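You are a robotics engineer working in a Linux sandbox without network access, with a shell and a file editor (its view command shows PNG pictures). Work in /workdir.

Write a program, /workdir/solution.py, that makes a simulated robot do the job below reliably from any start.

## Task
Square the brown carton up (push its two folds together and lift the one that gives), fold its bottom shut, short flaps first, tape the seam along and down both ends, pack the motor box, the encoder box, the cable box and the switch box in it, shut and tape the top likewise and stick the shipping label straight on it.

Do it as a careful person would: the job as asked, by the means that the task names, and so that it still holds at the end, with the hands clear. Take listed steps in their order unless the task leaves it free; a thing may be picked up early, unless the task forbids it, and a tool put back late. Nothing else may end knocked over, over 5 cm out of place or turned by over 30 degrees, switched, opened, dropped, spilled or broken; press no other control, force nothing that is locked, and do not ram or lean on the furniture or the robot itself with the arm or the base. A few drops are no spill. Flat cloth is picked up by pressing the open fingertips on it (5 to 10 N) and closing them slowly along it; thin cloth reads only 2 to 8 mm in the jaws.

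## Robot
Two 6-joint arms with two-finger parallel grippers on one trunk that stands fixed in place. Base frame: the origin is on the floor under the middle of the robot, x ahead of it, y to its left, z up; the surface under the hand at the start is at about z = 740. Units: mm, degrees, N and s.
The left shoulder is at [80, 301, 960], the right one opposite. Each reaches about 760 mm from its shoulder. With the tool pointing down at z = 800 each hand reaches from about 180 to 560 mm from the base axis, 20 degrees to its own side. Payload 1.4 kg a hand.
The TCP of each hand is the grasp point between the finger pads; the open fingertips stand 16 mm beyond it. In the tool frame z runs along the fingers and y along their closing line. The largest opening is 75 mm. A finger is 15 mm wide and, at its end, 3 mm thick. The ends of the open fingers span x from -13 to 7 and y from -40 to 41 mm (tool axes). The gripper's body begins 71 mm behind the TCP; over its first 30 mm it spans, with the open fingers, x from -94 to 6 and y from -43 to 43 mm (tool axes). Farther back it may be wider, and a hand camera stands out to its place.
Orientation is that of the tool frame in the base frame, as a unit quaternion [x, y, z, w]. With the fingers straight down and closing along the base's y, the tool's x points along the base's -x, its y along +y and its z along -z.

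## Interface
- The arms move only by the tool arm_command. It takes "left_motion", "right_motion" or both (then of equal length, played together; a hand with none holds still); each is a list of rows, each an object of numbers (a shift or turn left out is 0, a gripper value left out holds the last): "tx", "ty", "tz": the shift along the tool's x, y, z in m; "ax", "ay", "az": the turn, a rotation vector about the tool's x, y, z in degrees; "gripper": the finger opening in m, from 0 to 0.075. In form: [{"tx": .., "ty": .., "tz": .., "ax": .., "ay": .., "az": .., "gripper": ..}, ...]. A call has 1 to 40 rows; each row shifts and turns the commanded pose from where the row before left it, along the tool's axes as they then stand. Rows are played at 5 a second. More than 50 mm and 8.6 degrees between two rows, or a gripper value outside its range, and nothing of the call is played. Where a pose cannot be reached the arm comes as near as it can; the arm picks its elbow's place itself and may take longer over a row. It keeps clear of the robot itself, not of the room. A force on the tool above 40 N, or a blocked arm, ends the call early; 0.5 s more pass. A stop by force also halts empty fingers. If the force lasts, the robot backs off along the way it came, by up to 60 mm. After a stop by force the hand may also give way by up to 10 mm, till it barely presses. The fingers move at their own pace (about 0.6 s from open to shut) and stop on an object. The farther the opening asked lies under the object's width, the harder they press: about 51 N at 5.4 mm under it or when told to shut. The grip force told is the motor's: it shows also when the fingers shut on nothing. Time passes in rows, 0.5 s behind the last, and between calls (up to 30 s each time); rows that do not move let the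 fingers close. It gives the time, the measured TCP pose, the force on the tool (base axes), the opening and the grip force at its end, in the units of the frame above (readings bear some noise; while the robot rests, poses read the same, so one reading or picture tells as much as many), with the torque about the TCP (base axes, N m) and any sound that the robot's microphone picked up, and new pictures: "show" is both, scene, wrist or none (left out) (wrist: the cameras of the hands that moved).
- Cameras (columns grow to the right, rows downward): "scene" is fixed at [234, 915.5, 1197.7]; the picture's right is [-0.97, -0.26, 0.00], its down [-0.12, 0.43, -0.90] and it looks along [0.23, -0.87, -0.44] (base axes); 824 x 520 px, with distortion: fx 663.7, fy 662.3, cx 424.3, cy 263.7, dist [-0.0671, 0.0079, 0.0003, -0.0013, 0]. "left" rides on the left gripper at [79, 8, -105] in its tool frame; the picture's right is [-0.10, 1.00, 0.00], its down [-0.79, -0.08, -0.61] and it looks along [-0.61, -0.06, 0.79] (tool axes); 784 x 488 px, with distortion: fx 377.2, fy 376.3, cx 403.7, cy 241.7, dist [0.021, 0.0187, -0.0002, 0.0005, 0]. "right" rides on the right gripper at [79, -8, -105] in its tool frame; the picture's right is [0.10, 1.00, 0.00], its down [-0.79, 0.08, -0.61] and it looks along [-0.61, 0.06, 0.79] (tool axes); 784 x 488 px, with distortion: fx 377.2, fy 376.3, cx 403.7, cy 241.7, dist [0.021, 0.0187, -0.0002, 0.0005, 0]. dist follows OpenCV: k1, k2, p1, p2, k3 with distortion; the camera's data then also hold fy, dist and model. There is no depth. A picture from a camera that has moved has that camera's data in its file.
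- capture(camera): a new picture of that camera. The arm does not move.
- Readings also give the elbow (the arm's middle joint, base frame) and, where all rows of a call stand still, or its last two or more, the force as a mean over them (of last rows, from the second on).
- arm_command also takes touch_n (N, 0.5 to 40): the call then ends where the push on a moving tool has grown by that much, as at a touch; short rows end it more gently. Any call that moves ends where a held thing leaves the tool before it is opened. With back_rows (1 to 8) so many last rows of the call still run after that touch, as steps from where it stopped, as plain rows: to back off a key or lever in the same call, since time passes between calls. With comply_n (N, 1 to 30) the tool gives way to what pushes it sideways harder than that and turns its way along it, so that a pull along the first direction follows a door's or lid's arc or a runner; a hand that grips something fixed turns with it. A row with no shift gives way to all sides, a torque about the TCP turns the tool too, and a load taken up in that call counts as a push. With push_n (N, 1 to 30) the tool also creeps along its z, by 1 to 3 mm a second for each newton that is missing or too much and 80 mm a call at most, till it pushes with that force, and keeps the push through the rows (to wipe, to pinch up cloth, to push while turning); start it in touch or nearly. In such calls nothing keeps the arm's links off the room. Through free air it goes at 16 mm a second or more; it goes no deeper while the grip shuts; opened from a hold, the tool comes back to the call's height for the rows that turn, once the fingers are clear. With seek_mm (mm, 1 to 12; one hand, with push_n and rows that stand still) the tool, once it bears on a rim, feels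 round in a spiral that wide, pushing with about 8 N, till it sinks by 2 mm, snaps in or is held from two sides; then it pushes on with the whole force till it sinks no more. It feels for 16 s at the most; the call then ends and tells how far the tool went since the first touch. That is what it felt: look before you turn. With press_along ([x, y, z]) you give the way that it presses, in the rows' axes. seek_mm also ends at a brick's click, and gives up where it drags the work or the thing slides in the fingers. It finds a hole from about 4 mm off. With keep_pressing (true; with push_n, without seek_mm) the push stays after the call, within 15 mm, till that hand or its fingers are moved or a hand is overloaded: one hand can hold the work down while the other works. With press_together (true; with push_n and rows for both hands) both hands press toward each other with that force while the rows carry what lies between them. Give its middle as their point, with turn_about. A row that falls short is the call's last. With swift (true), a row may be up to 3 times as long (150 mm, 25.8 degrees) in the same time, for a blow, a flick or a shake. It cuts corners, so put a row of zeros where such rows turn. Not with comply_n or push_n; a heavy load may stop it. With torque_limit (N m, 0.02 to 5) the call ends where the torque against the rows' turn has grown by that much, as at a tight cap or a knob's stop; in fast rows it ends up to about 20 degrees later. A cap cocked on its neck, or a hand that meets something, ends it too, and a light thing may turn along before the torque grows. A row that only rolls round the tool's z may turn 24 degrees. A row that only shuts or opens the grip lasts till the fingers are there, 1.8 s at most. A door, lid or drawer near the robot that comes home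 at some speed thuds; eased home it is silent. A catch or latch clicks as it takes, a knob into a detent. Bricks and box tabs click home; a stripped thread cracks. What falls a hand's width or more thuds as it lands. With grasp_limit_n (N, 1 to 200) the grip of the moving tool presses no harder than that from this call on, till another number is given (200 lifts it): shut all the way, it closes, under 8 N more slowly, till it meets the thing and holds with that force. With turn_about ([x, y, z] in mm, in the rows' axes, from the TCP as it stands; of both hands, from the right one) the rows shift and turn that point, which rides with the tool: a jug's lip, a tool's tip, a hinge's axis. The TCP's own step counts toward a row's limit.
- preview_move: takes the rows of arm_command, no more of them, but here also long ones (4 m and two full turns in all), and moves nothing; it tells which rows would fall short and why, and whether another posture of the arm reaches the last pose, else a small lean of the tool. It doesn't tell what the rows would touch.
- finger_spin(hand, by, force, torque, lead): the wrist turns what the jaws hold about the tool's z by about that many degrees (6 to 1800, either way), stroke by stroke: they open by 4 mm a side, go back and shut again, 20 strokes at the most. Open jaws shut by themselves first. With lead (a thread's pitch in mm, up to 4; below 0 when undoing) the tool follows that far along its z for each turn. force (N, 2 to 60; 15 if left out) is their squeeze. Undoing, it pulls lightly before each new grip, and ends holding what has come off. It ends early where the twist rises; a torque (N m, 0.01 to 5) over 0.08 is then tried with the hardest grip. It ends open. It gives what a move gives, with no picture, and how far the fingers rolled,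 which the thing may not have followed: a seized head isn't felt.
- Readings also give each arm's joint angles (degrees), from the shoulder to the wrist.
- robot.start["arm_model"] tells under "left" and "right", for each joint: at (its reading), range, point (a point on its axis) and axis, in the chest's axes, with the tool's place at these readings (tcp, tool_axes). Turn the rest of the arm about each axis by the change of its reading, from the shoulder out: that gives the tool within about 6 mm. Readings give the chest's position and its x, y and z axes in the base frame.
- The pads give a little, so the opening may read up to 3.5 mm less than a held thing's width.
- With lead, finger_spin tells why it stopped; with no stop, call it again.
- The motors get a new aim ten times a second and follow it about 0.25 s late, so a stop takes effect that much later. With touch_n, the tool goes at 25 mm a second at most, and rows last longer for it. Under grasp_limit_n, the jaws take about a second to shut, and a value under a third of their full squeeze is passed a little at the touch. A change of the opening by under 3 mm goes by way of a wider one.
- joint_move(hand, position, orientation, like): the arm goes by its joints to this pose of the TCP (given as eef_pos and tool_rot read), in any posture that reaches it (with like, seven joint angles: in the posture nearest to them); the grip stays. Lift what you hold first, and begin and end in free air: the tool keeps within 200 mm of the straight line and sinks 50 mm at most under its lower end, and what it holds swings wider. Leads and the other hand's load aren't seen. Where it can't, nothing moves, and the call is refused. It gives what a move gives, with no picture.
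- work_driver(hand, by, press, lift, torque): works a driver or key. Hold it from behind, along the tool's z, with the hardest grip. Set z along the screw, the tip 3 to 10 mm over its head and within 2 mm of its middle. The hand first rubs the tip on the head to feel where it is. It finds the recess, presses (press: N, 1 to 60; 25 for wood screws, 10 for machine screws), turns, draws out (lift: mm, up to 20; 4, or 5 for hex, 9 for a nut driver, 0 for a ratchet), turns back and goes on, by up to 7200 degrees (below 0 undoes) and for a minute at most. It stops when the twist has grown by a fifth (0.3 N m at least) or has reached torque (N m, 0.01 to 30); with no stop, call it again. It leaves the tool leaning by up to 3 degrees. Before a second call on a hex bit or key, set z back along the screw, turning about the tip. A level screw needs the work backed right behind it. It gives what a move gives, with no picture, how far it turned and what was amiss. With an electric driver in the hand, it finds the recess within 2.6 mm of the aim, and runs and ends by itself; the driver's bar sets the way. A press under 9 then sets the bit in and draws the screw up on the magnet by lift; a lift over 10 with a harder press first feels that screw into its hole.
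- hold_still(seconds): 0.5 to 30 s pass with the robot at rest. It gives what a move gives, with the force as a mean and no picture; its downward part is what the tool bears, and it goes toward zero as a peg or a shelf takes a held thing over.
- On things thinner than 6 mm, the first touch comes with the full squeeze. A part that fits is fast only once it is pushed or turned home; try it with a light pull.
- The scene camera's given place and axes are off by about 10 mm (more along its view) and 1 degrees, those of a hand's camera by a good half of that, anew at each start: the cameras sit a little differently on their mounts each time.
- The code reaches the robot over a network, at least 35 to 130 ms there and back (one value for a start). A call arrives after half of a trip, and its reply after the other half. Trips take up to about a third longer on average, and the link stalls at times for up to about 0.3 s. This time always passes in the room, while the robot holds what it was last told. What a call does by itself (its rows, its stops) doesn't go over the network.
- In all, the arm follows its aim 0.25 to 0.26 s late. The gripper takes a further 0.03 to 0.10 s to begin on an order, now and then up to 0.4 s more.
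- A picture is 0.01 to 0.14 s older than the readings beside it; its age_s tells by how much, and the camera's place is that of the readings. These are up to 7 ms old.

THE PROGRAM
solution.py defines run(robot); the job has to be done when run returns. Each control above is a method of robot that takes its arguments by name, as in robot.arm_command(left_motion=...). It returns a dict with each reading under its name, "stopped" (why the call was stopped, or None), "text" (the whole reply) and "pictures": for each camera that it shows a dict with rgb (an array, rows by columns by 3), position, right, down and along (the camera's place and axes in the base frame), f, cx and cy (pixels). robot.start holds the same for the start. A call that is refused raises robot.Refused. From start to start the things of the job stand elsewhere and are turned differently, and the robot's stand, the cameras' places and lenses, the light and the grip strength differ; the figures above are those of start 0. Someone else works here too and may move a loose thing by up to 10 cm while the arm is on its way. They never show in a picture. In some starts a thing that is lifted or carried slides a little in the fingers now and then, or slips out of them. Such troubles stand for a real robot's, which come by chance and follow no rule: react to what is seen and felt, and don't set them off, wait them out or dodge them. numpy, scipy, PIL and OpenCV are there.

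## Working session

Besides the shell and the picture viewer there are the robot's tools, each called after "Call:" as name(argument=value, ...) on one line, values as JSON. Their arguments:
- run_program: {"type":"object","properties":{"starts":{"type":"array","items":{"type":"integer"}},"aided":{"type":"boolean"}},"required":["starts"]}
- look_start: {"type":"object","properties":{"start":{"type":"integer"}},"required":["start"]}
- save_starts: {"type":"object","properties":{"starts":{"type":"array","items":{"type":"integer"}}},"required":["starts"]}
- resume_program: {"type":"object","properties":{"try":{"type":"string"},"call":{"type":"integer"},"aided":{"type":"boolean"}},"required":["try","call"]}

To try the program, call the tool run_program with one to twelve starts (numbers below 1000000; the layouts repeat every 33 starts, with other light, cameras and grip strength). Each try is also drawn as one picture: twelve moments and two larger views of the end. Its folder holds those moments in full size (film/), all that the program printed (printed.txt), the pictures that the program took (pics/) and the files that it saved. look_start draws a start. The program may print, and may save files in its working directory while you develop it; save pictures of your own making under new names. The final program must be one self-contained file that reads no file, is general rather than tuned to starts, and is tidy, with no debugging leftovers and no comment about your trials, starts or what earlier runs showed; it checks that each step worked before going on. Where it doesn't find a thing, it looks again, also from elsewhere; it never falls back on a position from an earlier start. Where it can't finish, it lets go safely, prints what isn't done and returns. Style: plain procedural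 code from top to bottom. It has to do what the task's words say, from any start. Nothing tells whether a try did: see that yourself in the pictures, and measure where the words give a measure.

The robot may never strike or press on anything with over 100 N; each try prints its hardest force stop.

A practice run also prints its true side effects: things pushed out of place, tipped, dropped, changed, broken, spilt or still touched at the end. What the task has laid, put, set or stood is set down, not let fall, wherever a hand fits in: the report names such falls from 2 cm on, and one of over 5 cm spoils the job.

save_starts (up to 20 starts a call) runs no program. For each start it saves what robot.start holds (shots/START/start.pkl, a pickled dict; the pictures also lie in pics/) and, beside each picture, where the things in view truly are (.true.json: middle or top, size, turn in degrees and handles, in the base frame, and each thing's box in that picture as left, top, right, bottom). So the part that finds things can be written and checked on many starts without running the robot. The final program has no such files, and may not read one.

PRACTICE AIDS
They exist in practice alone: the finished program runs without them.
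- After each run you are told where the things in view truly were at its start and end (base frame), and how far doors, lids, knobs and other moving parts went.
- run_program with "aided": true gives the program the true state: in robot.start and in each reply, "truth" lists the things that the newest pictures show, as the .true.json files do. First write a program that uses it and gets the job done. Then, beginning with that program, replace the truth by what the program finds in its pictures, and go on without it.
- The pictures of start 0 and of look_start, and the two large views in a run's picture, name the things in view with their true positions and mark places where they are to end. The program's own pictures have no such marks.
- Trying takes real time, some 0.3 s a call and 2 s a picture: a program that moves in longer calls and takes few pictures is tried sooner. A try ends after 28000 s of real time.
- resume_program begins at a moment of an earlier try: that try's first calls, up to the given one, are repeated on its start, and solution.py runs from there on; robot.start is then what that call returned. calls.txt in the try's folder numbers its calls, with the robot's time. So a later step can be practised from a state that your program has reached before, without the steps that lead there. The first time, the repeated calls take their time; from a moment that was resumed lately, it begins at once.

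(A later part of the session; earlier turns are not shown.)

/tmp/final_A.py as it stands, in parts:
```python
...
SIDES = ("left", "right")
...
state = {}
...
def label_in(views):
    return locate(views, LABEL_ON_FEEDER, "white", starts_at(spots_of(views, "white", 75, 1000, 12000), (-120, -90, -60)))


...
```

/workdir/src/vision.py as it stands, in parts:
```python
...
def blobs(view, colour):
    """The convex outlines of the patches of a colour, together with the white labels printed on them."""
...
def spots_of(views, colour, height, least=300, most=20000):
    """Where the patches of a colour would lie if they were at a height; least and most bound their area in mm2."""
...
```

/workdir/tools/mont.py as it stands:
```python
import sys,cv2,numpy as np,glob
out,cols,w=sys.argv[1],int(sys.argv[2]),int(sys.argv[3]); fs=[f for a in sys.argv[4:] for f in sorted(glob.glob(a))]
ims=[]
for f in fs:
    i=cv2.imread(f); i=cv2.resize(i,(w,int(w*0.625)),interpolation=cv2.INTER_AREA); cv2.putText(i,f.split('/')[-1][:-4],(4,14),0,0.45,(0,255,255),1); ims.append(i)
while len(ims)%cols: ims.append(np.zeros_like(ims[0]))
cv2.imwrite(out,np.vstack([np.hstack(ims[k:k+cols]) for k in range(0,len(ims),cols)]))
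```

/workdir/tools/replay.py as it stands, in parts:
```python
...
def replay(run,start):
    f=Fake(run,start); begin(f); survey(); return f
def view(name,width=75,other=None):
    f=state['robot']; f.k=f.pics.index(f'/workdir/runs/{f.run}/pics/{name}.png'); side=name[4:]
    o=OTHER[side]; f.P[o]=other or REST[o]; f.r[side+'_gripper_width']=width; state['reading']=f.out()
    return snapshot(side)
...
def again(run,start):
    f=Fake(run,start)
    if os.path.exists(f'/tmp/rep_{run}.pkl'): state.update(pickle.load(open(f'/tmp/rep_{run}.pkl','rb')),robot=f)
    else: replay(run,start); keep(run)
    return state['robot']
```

```bash
cd /workdir; cat src/find.py; cd runs/122_start138/pics; python3 ../../../tools/mont.py /tmp/m1.png 3 600 508_right.png 511_right.png 514_right.png 526_right.png 529_right.png 532_right.png 543_right.png 546_right.png 549_right.png 561_right.png 564_right.png 574_right.png
```

```text
# ---------------------------------------------------------------- calibration and survey

FLAT_CARTON = [np.array([(u, v, z) for u, z in ((-206, 0), (-206, 7), (-35, 11), (35, 0), (204.5, 5), (203, 11))
                         for v in (-135.5, 135.5)])]
GUN_RED = [disc(133, 25.5, 36, (54,)), block((-60, 68), (-11, 11), (12, 46))]
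LABEL_ON_FEEDER = [block((-38, 38), (-57, 57), (75,))]
BOARD_LEAN = np.radians(27)
BOARD_DRAWINGS = [np.array([(a, b * np.sin(BOARD_LEAN), b * np.cos(BOARD_LEAN)) for a, b in outline]) for outline in (
    ((54, 13), (54, 79), (147, 79), (147, 13)), ((-149, 36), (-149, 64), (-117, 86), (-55, 64), (-55, 36), (-87, 14)))]
BOX_SIZE = {"motor box": (100, 55, 40), "encoder box": (75, 50, 35), "cable box": (85, 52, 28), "switch box": (70, 45, 30)}
# Joint angles of the right arm, mirrored for the left one, that show the table from many sides.
SURVEY = [(-15, -8, 91, 78, 5, -14), (12, 20, 62, 70, 0, 0), (56, -25, 105, 75, -13, -103), (-13, 17, 102, 74, 48, -102),
          (59, -39, 158, 21, -26, -101), (-2, -40, 150, 42, 31, -95), (27, 39, 70, 76, 14, -71), (-27, 1, 127, 69, 44, -30),
          (21, -6, 120, 55, 19, -5), (16, 30, 88, 64, 34, 59), (13, -37, 155, 23, 33, 99), (70, -40, 142, 46, -28, 102),
          (-42, 3, 98, 69, 28, -69)]
MIRROR = {"left": vec(-1, 1, 1, 1, -1, -1), "right": np.ones(6)}
ERROR_SPREADS = np.r_[0.6, 0.8, 0.8, 2.5, 2.5, 2.5, 2.5, 2.5, 2.5, 0.3, 7, 7, 7, 0.6, 0.6, 0.6]
FINGER_ENDS = np.array([(6.8, -40.2, 16), (6.8, 40.2, 16)])


def finger_ends(views):
    """The pixels at which one hand's views show the ends of its open fingers."""
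    dark = (np.mean([view["masks"]["dark"] for view in views], axis=0) > 0.6).astype(np.uint8)
    patches, ends = cv2.connectedComponents(cv2.morphologyEx(dark, cv2.MORPH_OPEN, np.ones((3, 3), np.uint8)))[1], []
    for x, y in project(views[0], state["mount"][views[0]["side"]], FINGER_ENDS).astype(int):
        near = patches[y - 70:y + 70, x - 75:x + 75]
        rows, columns = np.nonzero(near == 1 + np.bincount(near[-1], minlength=2)[1:].argmax())
        ends.append((x - 75 + columns[rows < rows[0] + 4].mean(), y - 70 + rows[0]))
    return np.array(ends)


def calibrate(views):
    """Fit both arms' errors to the outline of the flat carton in all views; returns its place, or None."""
    homes = {side: joints_for(side, vec(280, 300 * SIGN[side], 750), DOWN) for side in SIDES}
    own = {side: [view for view in views if view["side"] == side] for side in SIDES}
    ends = {side: finger_ends(own[side]) for side in SIDES}

    def errors_in(x):
        """The arms read true where they touch the table in front of their shoulders."""
        errors = {"left": x[3:19].copy(), "right": x[19:].copy()}
        for side, q in homes.items():
            errors[side][SEAT] -= pose_for(side, q + unread(q, errors[side]))[0] - pose_for(side, q)[0]
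        return errors

    def unpack(x):
        errors = errors_in(x)
        return [(camera_pose(view, errors[view["side"]]), x[:3]) for view in views]

    def finger_misses(x):
        return np.concatenate([project(own[side][0], mount_of(side, errors), FINGER_ENDS) - ends[side]
                               for side, errors in zip(SIDES, (x[3:19], x[19:]))]).ravel()

    place = search(views[::3], FLAT_CARTON, "card", around((400, 0), -90, 160, 80, (-30, 0, 30)), (32, 16, 8))[0]
    x, _, fitting = adjust([(view, FLAT_CARTON, "card") for view in views], np.r_[place, np.zeros(32)],
                           np.r_[50, 50, 20, ERROR_SPREADS, ERROR_SPREADS], unpack, (44, 40, 30, 20, 12, 8, 5), finger_misses)
    dev_fit("calibration", x, finger_misses(x), fitting, len(views))
    if fitting < 0.7:
        return None
    state["errors"] = errors_in(x)
    for side in SIDES:
        resync(side)
    for view in views:
        view["free"] = unhidden(view)
    return x[:3]


def lying_carton(angle):
    """The carton as a tube on its side, its short walls raised to an angle."""
    lean, height = 85 * np.cos(np.radians(angle)), 8 + 170 * np.sin(np.radians(angle))
    return [np.r_[block((-124 - lean, 124 - lean), (-135.5, 135.5), (0,)), block((lean - 124, lean + 124), (-135.5, 135.5), (height,))]]


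def standing_carton(top, open_flaps):
    height = top - TABLE
    flaps = [block((-120, 120), (v - 2, v + 2), (height, height + 82)) for v in (-87, 87)]
    return [block((-124, 124), (-89, 89), (0, height + 79 * (open_flaps == 4)))] + flaps * (open_flaps == 2)


INVERTED_TOP, UPRIGHT_TOP = 930.0, 848.0
OPENINGS = {"flat": 0, "barely open": 9, "a little open": 20, "half open": 40, "nearly square": 60, "a tube": 84}
STAGES = {**{stage: lying_carton(angle) if angle else FLAT_CARTON for stage, angle in OPENINGS.items()},
          "lying on its side": [block((-124, 124), (-136, 54), (0, 178))],
          "lying the other way": [block((-124, 124), (-54, 136), (0, 178))],
          **{f"{how} at the {end}": standing_carton(top, open_flaps) for end, top in (("bottom", INVERTED_TOP), ("top", UPRIGHT_TOP))
             for how, open_flaps in (("open", 4), ("half shut", 2), ("shut", 0))}}
BOTTOM_FACES = {"shut at the bottom": Z, "lying on its side": Y, "open at the top": -Z, "lying the other way": -Y}


def box_shape(size):
    return [block((-size[0] / 2, size[0] / 2), (-size[1] / 2, size[1] / 2), (0, size[2]))]


def box_in(views, name):
    """A box's place; it is noted if it has rolled onto another face."""
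    length, width, height = state["size"].setdefault(name, BOX_SIZE[name])
    starts = starts_at([spot for spot in spots_of(views, BOX_COLOUR[name], height / 2) if spot[1] > -200], (0, 45, 90, 135))
    fitting, place = best_fit(views, box_shape((length, width, height)), BOX_COLOUR[name], starts)
    if fitting < 0.9:
        rolled, other_place = best_fit(views, box_shape((length, height, width)), BOX_COLOUR[name], starts)
        if rolled > min(fitting + 0.2, 0.97):
            fitting, place, state["size"][name] = rolled, other_place, (length, height, width)
    return place if fitting > 0.62 and place[0] > 180 else None


def gun_in(views):
    spots = [spot for spot in spots_of(views, "gun red", 54, 1000, 7000) if spot[1] < -100]
    return locate(views, GUN_RED, "gun red", starts_at(spots, range(-30, 91, 30), (133, 25.5)), 0.45)


def label_in(views):
    return locate(views, LABEL_ON_FEEDER, "white", starts_at(spots_of(views, "white", 75, 1000, 12000), (-120, -90, -60)))


def board_in(views):
    spots = [spot for spot in spots_of(views, "card", 41, 1500, 9000) if spot[0] > 450]
    return locate(views, BOARD_DRAWINGS, "card", starts_at(spots, (-105, -90, -75), (100, 21)), 0.45, 8)


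def ball_in(views):
    spots = starts_at(spots_of(views, "yellow", 37, 1000, 6000), (0,))
    ball = [np.concatenate([disc(0, 0, 33 * np.cos(a), (37 + 33 * np.sin(a),)) for a in np.radians((-30, 0, 30, 60, 89))])]
    return locate(views, ball, "yellow", spots, 0.3, 8)


GRID = block(range(160, 900, 10), range(-700, 700, 10), (TABLE,))


def on_table_top(view, points, image, scale=1):
    """What an image of a view shows at points of the table top, and which of them it faces unhidden."""
    camera = camera_pose(view)
    pixels, rays_out = project(view, camera, points).astype(np.float32)[None], points - camera[0]
    facing = (rays_out @ camera[1][:, 2] > 40) & (np.linalg.norm(rays_out, axis=1) < 2 * (camera[0][2] - TABLE))
    free = cv2.remap(view["free"].astype(np.uint8), pixels / COARSE, None, cv2.INTER_NEAREST)[0]
    return cv2.remap(image.astype(np.float32), pixels / scale, None, cv2.INTER_LINEAR)[0], facing & (free > 0)


def bare_table(views):
    """For each point of the grid, whether most views that face it show the bare table top there."""
    return sum(np.multiply(*on_table_top(view, GRID, layer(view, "grey")[1], COARSE)) for view in views) > 0


def right_edge(views):
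    """How far the table reaches to the right: the line beyond the tape gun across which all views change in brightness."""
    handle, yaw = state["gun"]
    ys = np.arange(min(handle[1] + 133 * np.sin(np.radians(yaw)), state["label"][0][1]) - 50, -720, -3)
    steps, counts = 0, 0
    for view in views:
        spots = block(handle[0] + np.arange(0, 500, 10), ys, (TABLE,))
        light, seen = (a.reshape(-1, len(ys)) for a in on_table_top(view, spots, view["light"]))
        seen = seen[:, 3:] & seen[:, :-3]
        steps, counts = steps + (np.minimum(abs(light[:, 3:] - light[:, :-3]), 0.2) * seen).sum(0), counts + seen.sum(0)
    steps = steps / (counts + 40)
    dev_edge(ys, steps)
    return ys[np.nonzero(steps > 0.85 * steps.max())[0][-1]]


def near_edge():
    """How far ahead of the robot the table begins."""
    top = GRID[state["table"]]
    return np.percentile([top[top[:, 1] == y, 0].min(initial=400) for y in range(-350, 450, 10)], 75)


def is_table(spot):
    return state["table"][np.linalg.norm(GRID - spot, axis=1) < 50].mean() > 0.85


def note_box(name, middle, yaw):
    length, width, height = state["size"][name]
    state["room"][name] = (middle, yaw, length / 2, width / 2, TABLE + height)


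def note_gun(handle, yaw):
    state["gun"], frame = (handle, yaw), turn(Z, yaw)
    if not state["gun_touched"]:
        state["gun_at_first"] = state["gun"]
    state["room"].update(roll=(handle + frame @ vec(133, 25, 0), yaw, 50, 50, TABLE + 58),
                         handle=(handle + frame @ vec(10, 0, 0), yaw, 72, 12, TABLE + 47),
                         roller=(handle + frame @ vec(210, -18, 0), yaw, 38, 28, TABLE + 55))


def note_label(middle, yaw):
    yaw = wrap(yaw + 90, 180) - 90
    state["label"], state["room"]["feeder"] = (middle, yaw), (middle + 14 * heading(yaw + 90), yaw, 60, 72, TABLE + 75)


def note_carton(stage, middle, yaw, seen=False):
    length, width, height = abs(np.concatenate(STAGES[stage])).max(0)
    state["room"]["carton"] = (middle, yaw, length, width, TABLE + height)
    state.update(stage=stage, carton=(middle, yaw), seen=seen)


def carton_views(sides=SIDES, azimuth=66, distance=455):
    middle, *_, top = state["room"]["carton"]
    target = middle + (top - TABLE) / 2 * Z
    elevation = np.interp(target[2], (750, 800, 870), (52, 44, 35))
    return look_from(**{side: view_pose(side, target, distance, -azimuth * SIGN[side], elevation, 25 * SIGN[side]) for side in sides})


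def find_carton(*stages, sides=SIDES):
    """Look for the carton near where it was, and note which of these stages it shows; returns the views."""
    views = []
    for azimuth, distance in ((66, 455), (36, 505), (81, 505)):
        views += carton_views(sides, azimuth, distance)
        fits_found = []
        for stage in stages:
            fits_found.append((*best_fit(views, STAGES[stage], "card", around(*state["carton"], turns=(-20, 0, 20)), 5), stage))
            if fits_found[-1][0] > 0.75:
                break
        fitting, place, stage = max(fits_found, key=lambda fit: fit[0])
        if fitting > 0.45:
            note_carton(stage, *on_table(place), seen=True)
            dev_carton(views)
            return views
    raise Failed("the carton is not " + " or ".join(stages))


def carton(*other_stages):
    """The carton's place; it is looked for unless it has been seen since it was last touched."""
    if not state["seen"]:
        find_carton(*dict.fromkeys((state["stage"], *other_stages)))
    return state["carton"]


def find_rolled_carton():
    """Look at the carton whose bottom is taped; its outline is alike every way up, but the tape's ends on the short walls tell."""
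    views = find_carton(*dict.fromkeys((state["stage"], *BOTTOM_FACES)))
    (middle, yaw), centre = state["carton"], STAGES[state["stage"]][0].mean(0)

    def warmth(view, way):
        patch = centre - SIGN[view["side"]] * 124 * X + [a * way + b * cross(X, way) for a in range(54, 79, 4) for b in range(-12, 13, 4)]
        pixels = project(view, camera_pose(view), placed(patch, (*middle[:2], yaw))).astype(np.float32)[None]
        return np.median(cv2.remap(view["warmth"].astype(np.float32), pixels, None, cv2.INTER_NEAREST, borderMode=cv2.BORDER_REPLICATE))

    warmths = {stage: np.mean([warmth(view, way) for view in views[:2]]) for stage, way in BOTTOM_FACES.items()}
    stage = max(warmths, key=warmths.get)
    dev_note('taped end', stage, *warmths.values())
    if warmths[stage] > warmths[state["stage"]] + 0.25:
        find_carton(stage)


def flaps_stand(views, end, how, folded):
    """Whether the views show the flaps that stand up at one stage and are folded at the next."""
    middle, yaw = state["carton"]
    share = max(coverage([view], STAGES[f"{how} at the {end}"], (*middle[:2], yaw), "card", STAGES[f"{folded} at the {end}"])
                for view in views)
    dev_note('flaps', how, share)
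    return share > 0.65


def find_box(name, near):
    targets = [near, vec(350, 330, TABLE), vec(600, 400, TABLE), vec(600, 120, TABLE), vec(260, 100, TABLE)]
    note_box(name, *on_table(find(name, "left", targets, 330, lambda views: box_in(views, name))))


def find_gun(near):
    note_gun(*on_table(find("tape gun", "right", [near], 380, gun_in)))


def find_label(near):
    note_label(*on_table(find("label", "right", [near + 75 * Z], 260, label_in)))


def survey():
    """Look round with both hands, calibrate the arms and note where everything is."""
    state["room"] = {"things": (vec(500, 0, 0), 0, 600, 900, 830), "board": (vec(900, 0, 0), 0, 345, 320, 1010)}
    views, flat = [], None
    for tilt in (0, 8):
        for q in SURVEY:
            views += look_from(**{side: pose_for(side, (q - tilt * np.eye(6)[3]) * MIRROR[side]) for side in SIDES})
        flat = calibrate(views)
        if flat is not None:
            break
    require(flat is not None, "the flat carton is nowhere to be seen")
    note_carton("flat", *on_table(flat))
    for name in BOX_SIZE:
        place = box_in(views, name)
        if place is None:
            find_box(name, vec(450, 300, TABLE))
        else:
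            note_box(name, *on_table(place))
    for place, note, look_again, near in ((gun_in(views), note_gun, find_gun, vec(430, -350, TABLE)),
                                          (label_in(views), note_label, find_label, vec(650, -350, TABLE))):
        if place is None:
            look_again(near)
        else:
            note(*on_table(place))
    board, ball = board_in(views), ball_in(views)
    foot, yaw = on_table(find("instruction board", "right", [vec(700, 0, 800)], 450, board_in) if board is None else board)
    del state["room"]["things"], state["room"]["board"]
    for step in range(6):
        front = 44 * step * np.tan(BOARD_LEAN)
        state["room"]["board", step] = (foot + (193 + front) / 2 * heading(yaw + 90), yaw,
                                        210, (193 - front) / 2, TABLE + 44 * (step + 1))
    if ball is not None:
        state["room"].update(dish=(on_table(ball)[0], 0, 60, 60, TABLE + 22), ball=(on_table(ball)[0], 0, 33, 33, TABLE + 70))
    state["table_edge"] = right_edge(views)
    state["table"] = bare_table(views) | (gaps_to(state["room"].values(), GRID[:, None], 0).min(1) < 25)
```

View /tmp/m1.png

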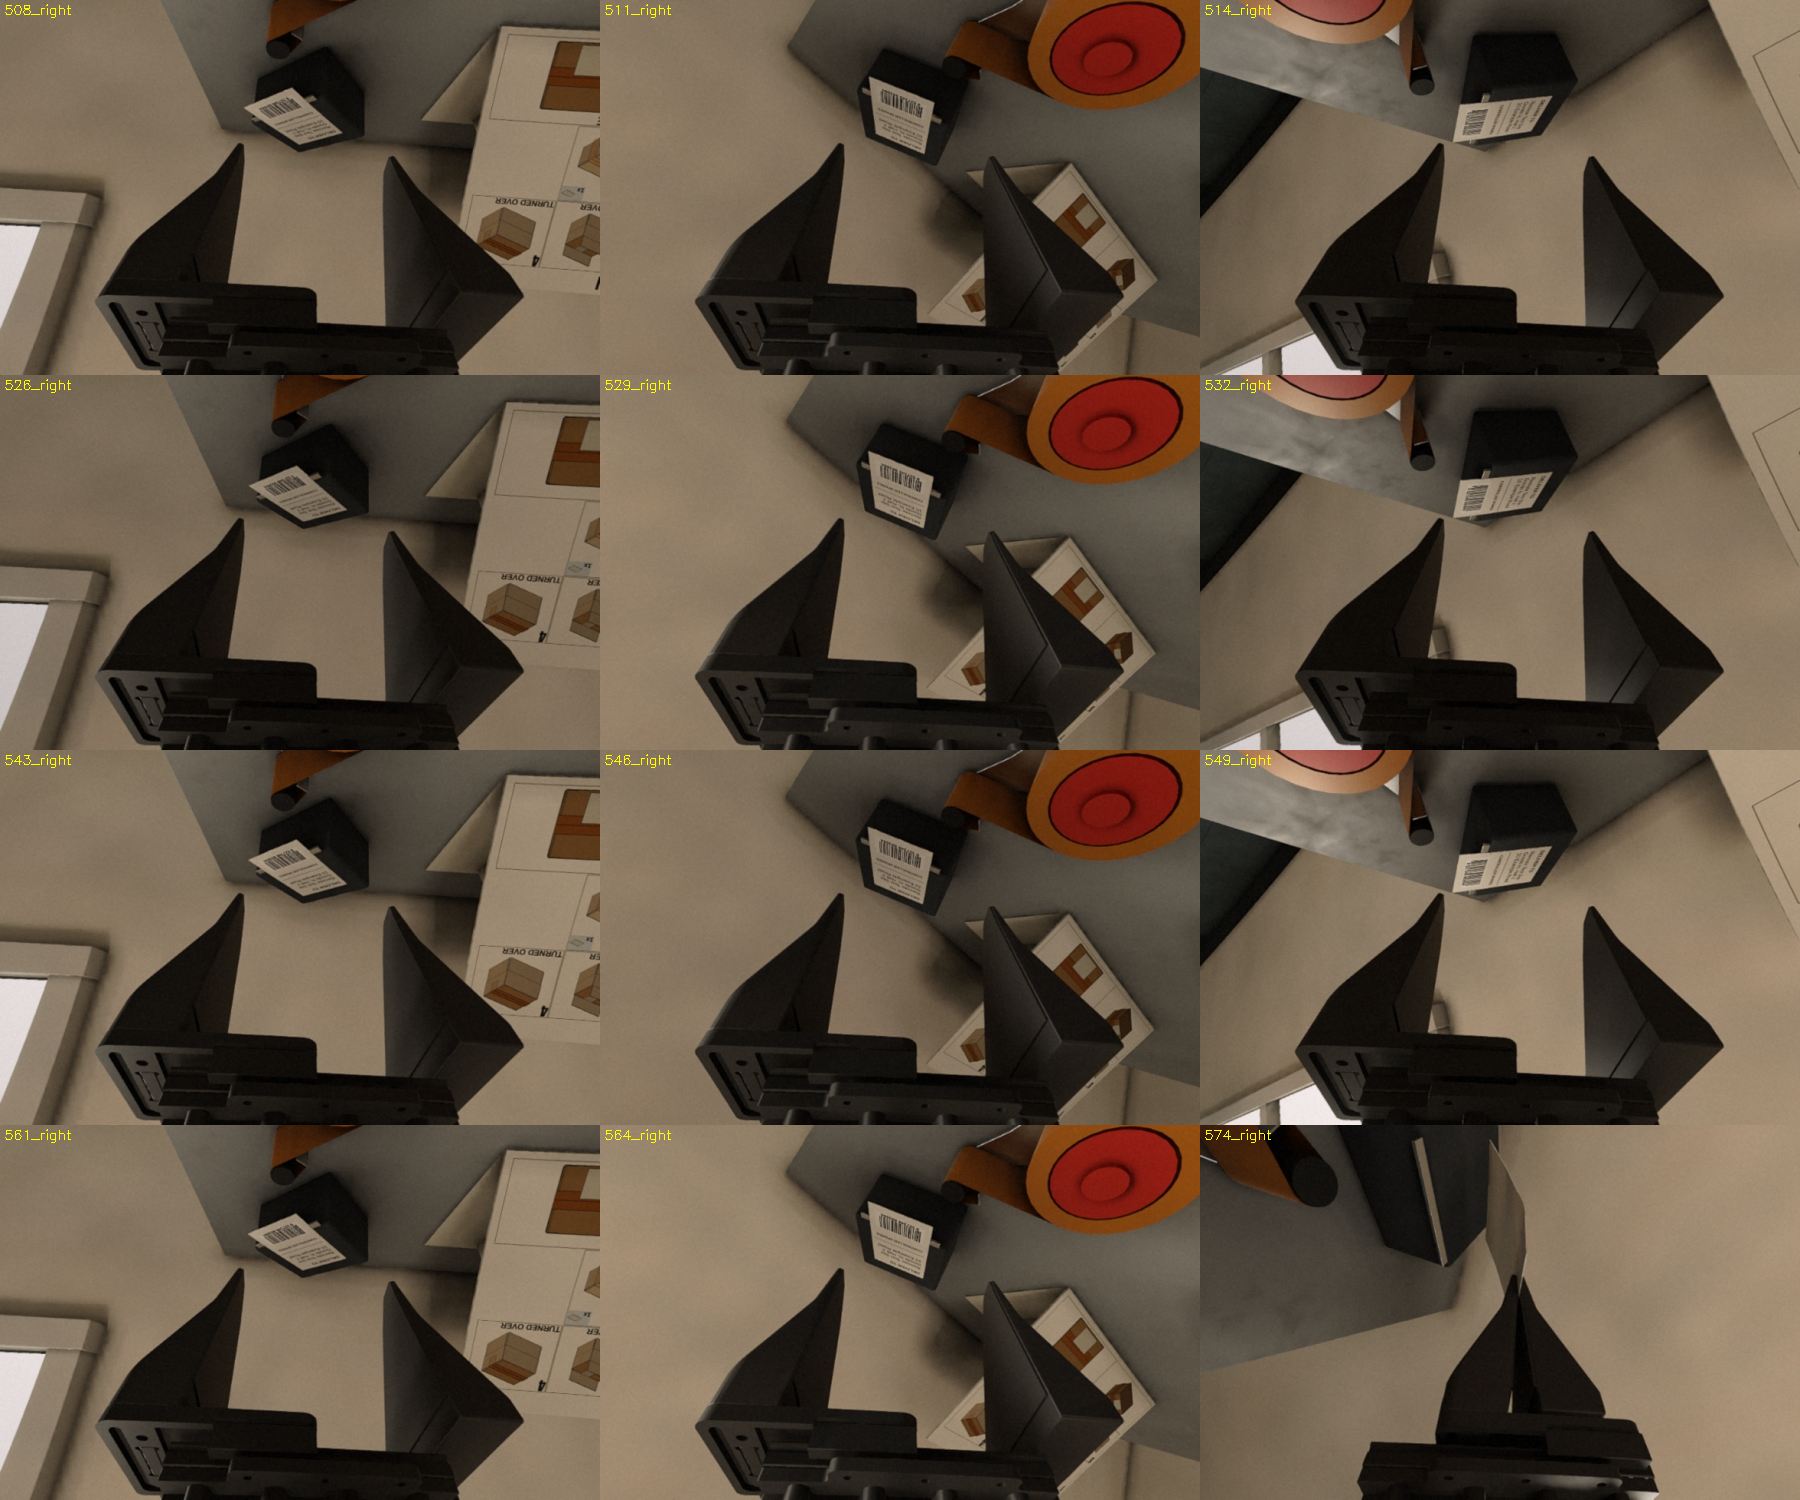

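```bash
cd /workdir; cat src/vision.py | sed -n 1,330p
```

```text
# ---------------------------------------------------------------- pictures
# A view is a picture of a hand's camera, split by colour, together with the arm's readings at that moment.

COLOURS = {
    "card": lambda r, b, light: (r - b > 0.44) & (r > 0.1) & (r < 0.75) & (b < -0.8 * r),
    "orange": lambda r, b, light: (r > 0.42) & (b < -0.5 * r) & (b > -1.25 * r),
    "red": lambda r, b, light: (r > 0.35) & (b > -0.35 * r),
    "gun red": lambda r, b, light: (r > 0.35) & (b > -0.35 * r),
    "blue": lambda r, b, light: (r < -0.18) & (b > 0.24),
    "green": lambda r, b, light: (r < -0.33) & (b < -0.15),
    "yellow": lambda r, b, light: (r < 0.15) & (b < -1.2),
    "white": lambda r, b, light: (light > 1.4) & (abs(r) < 0.2) & (abs(b) < 0.25),
    "dark": lambda r, b, light: light < 0.65,
    "grey": lambda r, b, light: (light > 0.55) & (light < 1.4) & (abs(r) < 0.05) & (abs(b) < 0.07)}
BOX_COLOUR = {"motor box": "blue", "encoder box": "green", "cable box": "orange", "switch box": "red"}
COARSE = 4
FINGER_CORNERS = np.array([(-14, -1, 17), (8, -1, 17), (-14, 4, 17), (8, 4, 17), (-38, -1, -8), (-80, -1, -60), (-80, 24, -60),
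                           (8, -1, -72), (8, 25, -66)], float)


def mount_of(side, errors):
    place, axes = state["mount"][side]
    return place + errors[CAMERA_PLACE], from_rotvec(errors[CAMERA_TURN]) @ axes


def camera_pose(view, errors=None):
    """Where the camera of a view truly was, given its arm's errors."""
    side, q = view["side"], view["joints"][view["side"]]
    errors = state["errors"][side] if errors is None else errors
    key = errors.tobytes()
    if view.get("errors") != key:
        (p, R), (place, axes) = pose_for(side, q + unread(q, errors)), mount_of(side, errors)
        view.update(errors=key, camera=(p + errors[SEAT] - state["errors"][side][SEAT] + R @ place, R @ axes))
    return view["camera"]


def project(view, camera, points):
    f, fy, cx, cy, k1, k2 = view["lens"]
    q = (points - camera[0]) @ camera[1]
    xy = q[:, :2] / np.maximum(q[:, 2:], 15)
    square = np.minimum((xy * xy).sum(1, keepdims=True), 2.0)
    return xy * (1 + k1 * square + k2 * square ** 2) * (f, fy) + (cx, cy)


def rays(view, camera, pixels):
    f, fy, cx, cy, k1, k2 = view["lens"]
    xy = (pixels - vec(cx, cy)) / (f, fy)
    square = (xy * xy).sum(-1, keepdims=True)
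    d = np.concatenate([xy / (1 + k1 * square + k2 * square ** 2), np.ones_like(square)], -1) @ camera[1].T
    return d / np.linalg.norm(d, axis=-1, keepdims=True)


def at_height(view, pixels, height):
    """The points at a height that pixels of a view show."""
    camera = camera_pose(view)
    d = rays(view, camera, pixels)
    return camera[0] + d * (height - camera[0][2]) / np.minimum(d[..., 2:], -0.02)


def unhidden(view):
    """The part of a view, coarsely, that the robot's own arms and platform do not cover."""
    rows, columns = view["shape"]
    pixels = COARSE * (np.dstack(np.meshgrid(np.arange(columns // COARSE), np.arange(rows // COARSE))) + 0.5)
    camera = camera_pose(view)
    d, fingers = rays(view, camera, pixels), np.zeros(pixels.shape[:2], np.uint8)
    mount = mount_of(view["side"], state["errors"][view["side"]])
    for mirror in (vec(1, 1, 1), vec(1, -1, 1)):
        corners = project(view, mount, (FINGER_CORNERS + view["widths"][view["side"]] / 2 * Y) * mirror)
        cv2.fillConvexPoly(fingers, cv2.convexHull((corners / COARSE).astype(np.int32)), 1)
    free = cv2.dilate(fingers, np.ones((5, 5), np.uint8)) == 0
    for height in (TABLE, min(860, camera[0][2])):
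        free &= at_height(view, pixels, height)[..., 0] > 172
    for side in SIDES:
        q = view["joints"][side]
        balls, radii = body(side, (q + unread(q, state["errors"][side]))[None], vec(view["widths"][side]))
        first = 2 * len(FINGER_BALLS) if side == view["side"] else 0
        balls, radii = balls[0, first:] - camera[0], radii[first:] + (0 if side == view["side"] else 12)
        distances = np.linalg.norm(balls, axis=1)
        apart = distances > radii + 25
        free &= (d @ (balls[apart] / distances[apart, None]).T < np.sqrt(1 - (radii / distances)[apart] ** 2)).all(-1)
    return free


def snapshot(side):
    shot = picture(side)
    place, axes = state["mount"][side]
    R = camera_axes(shot) @ axes.T
    q = joints_for(side, shot["position"] - R @ place + state["errors"][side][SEAT], R)
    view = {"side": side, "shape": shot["rgb"].shape[:2], "masks": {}, "widths": {hand: opening(hand) for hand in SIDES},
            "joints": {side: q, OTHER[side]: read_joints(OTHER[side])},
            "lens": (shot["f"], shot.get("fy", shot["f"]), shot["cx"], shot["cy"], *shot.get("dist", (0, 0))[:2])}
    view["free"] = unhidden(view)
    rgb = cv2.GaussianBlur(shot["rgb"].astype(np.float32), (0, 0), 0.9) + 6
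    hues = np.dstack([np.log(rgb[..., 0] / rgb[..., 1]), np.log(rgb[..., 2] / rgb[..., 1]), rgb.mean(2)])
    rows, columns = np.nonzero(view["free"])
    middling = (abs(at_height(view, COARSE * np.column_stack([columns, rows]), TABLE) - vec(450, 50, 0))[:, :2] < (170, 430)).all(1)
    samples = hues[COARSE * rows[middling], COARSE * columns[middling]]
    samples = samples[(abs(samples[:, 0] - 0.05) < 0.17) & (abs(samples[:, 1] + 0.1) < 0.22) & (samples[:, 2] > 65)]
    if len(samples) > 400:
        state["greys"][side].append(np.median(samples, axis=0))
    grey = np.median(state["greys"][side] or [(0.05, -0.1, 105)], axis=0)
    r, b, light = hues[..., 0] - grey[0], hues[..., 1] - grey[1], hues[..., 2] / grey[2]
    view.update(warmth=(r - b).astype(np.float16), light=np.log(light).astype(np.float16))
    for colour, test in COLOURS.items():
        view["masks"][colour] = (test(r, b, light) & ((rgb.max(2) > 26) | (colour == "dark"))).astype(np.uint8)
    return view


def outlines(mask, least=40):
    closed = cv2.morphologyEx(mask, cv2.MORPH_CLOSE, np.ones((5, 5), np.uint8))
    contours = cv2.findContours(closed, cv2.RETR_LIST, cv2.CHAIN_APPROX_SIMPLE)[0]
    return [cv2.convexHull(contour)[:, 0] for contour in contours if -cv2.contourArea(contour, True) > least]


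def blobs(view, colour):
    """The convex outlines of the patches of a colour, together with the white labels printed on them."""
    if (colour, "blobs") not in view:
        hulls = outlines(view["masks"][colour])
        if colour == "white":
            hulls = [hull for hull in hulls if hull.min() > 1 and (hull.max(0) < vec(*view["shape"][::-1]) - 2).all()]
        elif colour in BOX_COLOUR.values() and hulls:
            mask = np.zeros(view["shape"], np.uint8)
            for hull in hulls:
                cv2.fillConvexPoly(mask, hull, 1)
                for label in blobs(view, "white"):
                    touching = sum(cv2.pointPolygonTest(hull, point.tolist(), True) > -4 for point in label.astype(float))
                    if touching > 1 and cv2.contourArea(label) < 3 * cv2.contourArea(hull):
                        cv2.fillConvexPoly(mask, label, 1)
            hulls = outlines(mask)
        view[colour, "blobs"] = hulls
    return view[colour, "blobs"]


def layer(view, colour):
    """A view's mask of a colour with print and labels filled in, fine and as coarse votes for and against."""
    if (colour, "layer") not in view:
        mask = view["masks"][colour].copy()
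        for hull in blobs(view, colour) if colour not in ("card", "grey") else ():
            cv2.fillConvexPoly(mask, hull, 255)
        if colour == "white":  # the feeder's white bar would widen the label's convex outline
            mask *= cv2.morphologyEx(view["masks"][colour], cv2.MORPH_CLOSE, np.ones((9, 9), np.uint8))
        mask = 255 * np.minimum(mask, 1)
        view[colour, "layer"] = (cv2.GaussianBlur(mask, (0, 0), 1.0),
                                 cv2.resize(mask, view["free"].shape[::-1], interpolation=cv2.INTER_AREA))
    fine, coarse = view[colour, "layer"]
    return fine, (coarse / np.float32(127.5) - 1) * view["free"]


# ---------------------------------------------------------------- fitting shapes to views
# A shape is a list of convex parts, each given by its corners; a place is its x, y and yaw on the table.

def block(x, y, z):
    return np.array([(a, b, c) for a in x for b in y for c in z], float)


def disc(x, y, radius, heights):
    return np.array([(x + radius * np.cos(a), y + radius * np.sin(a), z) for a in np.arange(20) * np.pi / 10 for z in heights])


def placed(points, place):
    c, s = np.cos(np.radians(place[2])), np.sin(np.radians(place[2]))
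    return points @ np.array([(c, s, 0), (-s, c, 0), (0, 0, 1)]) + (place[0], place[1], TABLE + (place[3] if len(place) > 3 else 0))


def silhouette(view, camera, shape, place, scale):
    mask = np.zeros((view["shape"][0] // scale, view["shape"][1] // scale), np.uint8)
    for part in shape:
        points = placed(part, place)
        if ((points - camera[0]) @ camera[1][:, 2]).max() > 40:
            pixels = np.clip((project(view, camera, points) + 0.5) / scale - 0.5, -1500, 1500)
            cv2.fillConvexPoly(mask, cv2.convexHull(np.round(8 * pixels).astype(np.int32)), 1, shift=3)
    return mask


def search(views, shape, colour, starts, steps=(16, 8, 4)):
    """Places near the starts, best first, where the shape covers most of its colour and has least of it around."""
    cameras, worths = [camera_pose(view) for view in views], [layer(view, colour)[1] for view in views]
    size = np.linalg.norm(np.concatenate(shape)[:, :2], axis=1).max()

    def votes(place):
        total = 0.0
        for view, camera, worth in zip(views, cameras, worths):
            mask = silhouette(view, camera, shape, place, COARSE)
            x, y, w, h = cv2.boundingRect(mask)
            near = np.s_[max(y - 3, 0):y + h + 3, max(x - 3, 0):x + w + 3]
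            around = cv2.dilate(mask[near], np.ones((7, 7), np.uint8)) > mask[near]
            total += worth[near][mask[near] > 0].sum() - 0.7 * np.maximum(worth[near][around], 0).sum()
        return total

    best = sorted(((votes(place), *place) for place in starts), reverse=True)[:10]
    for step in steps:
        for k, (score, *place) in enumerate(best):
            for _ in range(12):
                trials = [place + sign * step * way for sign in (1, -1) for way in (X, Y, 70 / size * Z)]
                trial = max((votes(trial), *trial) for trial in trials)
                if trial[0] <= score:
                    break
                score, *place = best[k] = trial
        best.sort(reverse=True)
        best = [one for k, one in enumerate(best) if all(np.abs(np.subtract(one, other)[1:]).max() > 2 * step for other in best[:k])][:5]
    return [vec(*place) for _, *place in best]


def find_edges(view, camera, shape, place, colour, reach):
    """Points on the shape's outline, with the nearest edge of its colour across it: points, pixels, normals, found."""
    points, tangents, middles = [], [], []
    for part in shape:
        corners = placed(part, place) - camera[0]
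        q = corners @ tool(corners.mean(0), camera[1][:, 0])
        ring = part[cv2.convexHull((500 * q[:, :2] / np.maximum(q[:, 2:], 5)).astype(np.float32), returnPoints=False)[:, 0]]
        for a, b in zip(ring, np.roll(ring, 1, axis=0)):
            count = max(1, int(400 * np.linalg.norm(b - a) / np.linalg.norm(corners.mean(0)) / 9))
            points += [a + (k + 0.5) / count * (b - a) for k in range(count)]
            tangents += [(b - a) / (np.linalg.norm(b - a) + 1e-9)] * count
            middles += [part.mean(0)] * count
    points, tangents, middles = np.array(points), np.array(tangents), np.array(middles)
    pixels, along, inward = (project(view, camera, placed(points + step, place)) for step in (0, tangents, (middles - points) / 100))
    normals = (along - pixels)[:, ::-1] * (1, -1)
    normals *= -np.sign((normals * (inward - pixels)).sum(1, keepdims=True)) / (np.linalg.norm(normals, axis=1, keepdims=True) + 1e-9)
    steps = np.arange(-reach - 2, reach + 2.1, 0.5)
    lines = (pixels[:, None] + steps[:, None] * normals[:, None]).astype(np.float32)

    def along_lines(image, scale=1, outside=0):
        return cv2.remap(image.astype(np.float32), (lines + 0.5) / scale - 0.5, None, cv2.INTER_LINEAR, borderValue=outside)

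    seen = along_lines(view["free"], COARSE) > 0.99
    profile = along_lines(layer(view, colour)[0]) / 255
    falls = (profile[:, :-8] - profile[:, 8:]) * seen[:, :-8] * seen[:, 8:]
    nearest = (falls * (1 - 0.4 * abs(steps[4:-4]) / reach)).argmax(1)
    weights = np.maximum(falls - 0.3, 0) * (abs(np.arange(falls.shape[1]) - nearest[:, None]) <= 5)
    shift = weights @ steps[4:-4] / (weights.sum(1) + 1e-9)
    middle = len(steps) // 2
    outline = (seen[:, middle - 6] & seen[:, middle + 6] & ((placed(points, place) - camera[0]) @ camera[1][:, 2] > 40)
               & (along_lines(silhouette(view, camera, shape, place, 1))[:, middle + 7] < 0.5))
    found = falls[np.arange(len(points)), nearest] > 0.6
    return points[outline], (pixels + shift[:, None] * normals)[outline], normals[outline], found[outline]


def adjust(sights, guess, spreads, unpack, reaches, more_misses=lambda x: ()):
    """Fit unknowns so that outlines fall on edges; returns them, their uncertainty and the share of outline that fits.

    sights are (view, shape, colour); unpack turns the unknowns into a camera pose and a place for each of them."""
    def misses(x, edges):
        return np.concatenate([((project(view, camera, placed(points[found], place)) - pixels[found]) * normals[found]).sum(1)
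                               for (view, _, _), (camera, place), (points, pixels, normals, found) in zip(sights, unpack(x), edges)]
                              + [more_misses(x)])

    x, spreads = np.array(guess, float), np.array(spreads, float)
    for reach in reaches:
        edges = [find_edges(view, camera, shape, place, colour, reach)
                 for (view, shape, colour), (camera, place) in zip(sights, unpack(x))]
        miss = misses(x, edges)
        on_outline = np.arange(len(miss)) < len(miss) - len(more_misses(x))
        slopes = np.column_stack([(misses(x + 0.01 * step, edges) - miss) / 0.01 for step in np.eye(len(x))])
        for tolerance in max(reach / 6, 1.0) * vec(4, 2, 1, 1):
            weights = np.where(on_outline, 1 / (1 + (miss / tolerance) ** 2) / 6, 1)
            information = slopes.T @ (weights[:, None] * slopes) + np.diag(spreads ** -2)
            x = x - np.linalg.solve(information, slopes.T @ (weights * miss) + (x - guess) / spreads ** 2)
            miss = misses(x, edges)
    fitting = (abs(miss[on_outline]) < 3.5).sum() / max(sum(len(found) for *_, found in edges), 12)
    return x, np.sqrt(np.diag(np.linalg.inv(information))), fitting


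def refine(views, shape, colour, place, reaches=(14, 8, 5)):
    cameras = [camera_pose(view) for view in views]
    return adjust([(view, shape, colour) for view in views], place, (40, 40, 25, 6)[:len(place)],
                  lambda x: [(camera, x) for camera in cameras], reaches)


def showing(views, shape, place, most=6):
    """The views that show most of a shape at this place, and from steepest above."""
    def worth(view):
        camera = camera_pose(view)
        steepness = unit(camera[0] - placed(np.concatenate(shape), place).mean(0))[2]
        return np.sqrt((silhouette(view, camera, shape, place, COARSE) * view["free"]).sum()) * max(steepness - 0.2, 0)

    ranked = sorted(((worth(view), k) for k, view in enumerate(views)), reverse=True)
    return [views[k] for value, k in ranked[:most] if value > 0.4 * ranked[0][0]]


def best_fit(views, shape, colour, starts, vague=3.0):
    """The share of a shape's outline that fits the views at its best place near the starts, and that place."""
    best = 0.0, None
    for place in search(views, shape, colour, starts)[:3]:
        best_views = showing(views, shape, place)
        if best_views and best[0] < 0.6:
            place, spread, fitting = refine(best_views, shape, colour, place)
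            dev_fit(colour, place, spread, fitting, len(best_views))
            if fitting > best[0] and spread[:2].max() < vague:
                best = fitting, place
    return best


def locate(views, shape, colour, starts, least=0.55, vague=3.0):
    fitting, place = best_fit(views, shape, colour, starts, vague)
    return place if fitting > least else None


def coverage(views, shape, place, colour, but=()):
    """The share of a shape's visible silhouette, apart from another shape's, that has a colour."""
    votes = np.concatenate([layer(view, colour)[1][view["free"] & (
        silhouette(view, camera_pose(view), shape, place, COARSE) > silhouette(view, camera_pose(view), but, place, COARSE))]
        for view in views])
    return (votes > 0).sum() / max(len(votes), 1)


def require_still_there(sides, shape, colour, middle, yaw, what):
    """Check from where the hands stand that a thing's outline is still where it was seen."""
    views, place = [snapshot(side) for side in sides], vec(*middle[:2], yaw)
    now, _, fitting = refine(views, shape, colour, place, (24, 14, 8))
    dev_note('still there', now - place, fitting, coverage(views, shape, place, colour))
    require(fitting > 0.4 and np.abs(now - place).max() < 14, f"the {what} is no longer where it was seen")


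def spots_of(views, colour, height, least=300, most=20000):
    """Where the patches of a colour would lie if they were at a height; least and most bound their area in mm2."""
    spots = []
    for view in views:
        for hull in blobs(view, colour):
            spot = at_height(view, hull.mean(0), TABLE + height)
            area = cv2.contourArea(hull) * (np.linalg.norm(spot - camera_pose(view)[0]) / view["lens"][0]) ** 2
            if least < area < most and 160 < spot[0] < 950 and abs(spot[1]) < 700:
                if all(np.linalg.norm(spot[:2] - other) > 15 for other in spots):
                    spots.append(spot[:2])
    return spots


def starts_at(spots, yaws, local=(0, 0)):
```

```bash
cd /workdir; cat src/vision.py | sed -n 330,420p; cat > /tmp/t138.py <<'E'
exec(open('/workdir/tools/replay.py').read())
import time
t=time.time(); f=again('122_start138',138); print(time.time()-t, state['label'], {s:np.median(state['greys'][s],axis=0)*[100,100,1] for s in SIDES})
ims=[]
for n in '508 511 514 561 564'.split():
    v=view(n+'_right'); im=cv2.imread(f'/workdir/runs/122_start138/pics/{n}_right.png')
    im[v['masks']['white']>0]=(0,255,0); ims.append(im)
    print(n,len(blobs(v,'white')),spots_of([v],'white',75,1000,12000),label_in([v]))
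ims.append(0*im)
cv2.imwrite('/tmp/m1.png',np.vstack([np.hstack(ims[:3]),np.hstack(ims[3:])]))
E
python3 /tmp/t138.py
```

```text
def starts_at(spots, yaws, local=(0, 0)):
    """Places that put a point of a shape on each of the spots."""
    return [(*(spot - placed(vec(*local, 0), (0, 0, yaw))[:2]), yaw) for spot in spots for yaw in yaws]


def on_table(place):
    return vec(place[0], place[1], TABLE), place[2]


def around(middle, yaw, reach=100, step=50, turns=(0,)):
    return [(middle[0] + x, middle[1] + y, yaw + a) for x in range(-reach, reach + 1, step)
            for y in range(-reach, reach + 1, step) for a in turns]


# ---------------------------------------------------------------- looking

def look_pose(side, target, distance, azimuth, elevation, roll=0.0):
    """The tool pose from which the camera sees a target just beyond the fingers."""
    d = np.cos(np.radians(elevation)) * heading(azimuth) - np.sin(np.radians(elevation)) * Z
    return at(target - distance * d, turn(d, roll) @ tool(d, -Z) @ turn(Y, 26), state["mount"][side][0])


def view_pose(side, target, distance, azimuth, elevation, roll=0):
    """The free pose for looking at a target that is nearest to the one wished for; a stretched arm would shake."""
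    options = [(abs(more) / 6 + abs(aside) / 3 + abs(steeper) + abs(other - roll) / 5,
                distance + more, azimuth + aside, elevation + steeper, other)
               for more in (-100, -50, 0, 50, 120, 200) for aside in range(-60, 61, 15) for steeper in range(-32, 41, 8)
               for other in (0, 25, -25) if 26 < elevation + steeper < 87]
    for _, *option in sorted(options):
        pose = look_pose(side, target, *option)
        if margin(side, *pose) > 6 and joints_for(side, *pose)[2] > 62:
            joints = {side: joints_for(side, *pose)[None], OTHER[side]: joints_for(OTHER[side], *measured(OTHER[side]))[None]}
            if gaps_along(joints, dict.fromkeys(SIDES, vec(75)), [side]).min() > 25:
                return pose
    raise Failed(f"the {side} hand has no room to look from")


def look_from(**poses):
    with suppress(OutOfReach):
        swing(grips={side: 75 for side in poses if not state["carried"][side]}, **poses)
    for side in poses:
        settle(side)
    if any(np.linalg.norm(measured(side)[0] - aim(side)[0]) > 6.5 for side in poses):
        wait(0.7)
    return [snapshot(side) for side in poses]


def find(what, side, targets, distance, place_in):
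    """Look at the targets, then at the first one from other sides, till place_in finds a place in the views.

    Close to the robot's platform the camera looks from steeper above, so that the platform hides nothing."""
    views = []
    for target, more, aside, elevation in ([(targets[0], 0, 0, 62)] + [(target, 100, 0, 54) for target in targets[1:]]
                                           + [(targets[0], 100, aside, 54) for aside in (40, -40)]):
        elevation += np.interp(target[0], (230, 320), (22, 0))
        views += look_from(**{side: view_pose(side, target, distance + more, bearing(target - SHOULDER[side]) + aside, elevation)})
        place = place_in(views)
        if place is not None:
            return place
    raise Failed(f"the {what} is nowhere to be seen")
16.6411714553833 (array([ 795. , -333.2,  740. ]), np.float64(-51.72667400771809)) {'left': array([  3.9, -12.6, 117. ]), 'right': array([  5.7, -10.3, 115.4])}
508 0 [] None
511 0 [] None
514 3 [array([ 761.2, -357.2])] None
561 0 [] None
564 0 [] None
```

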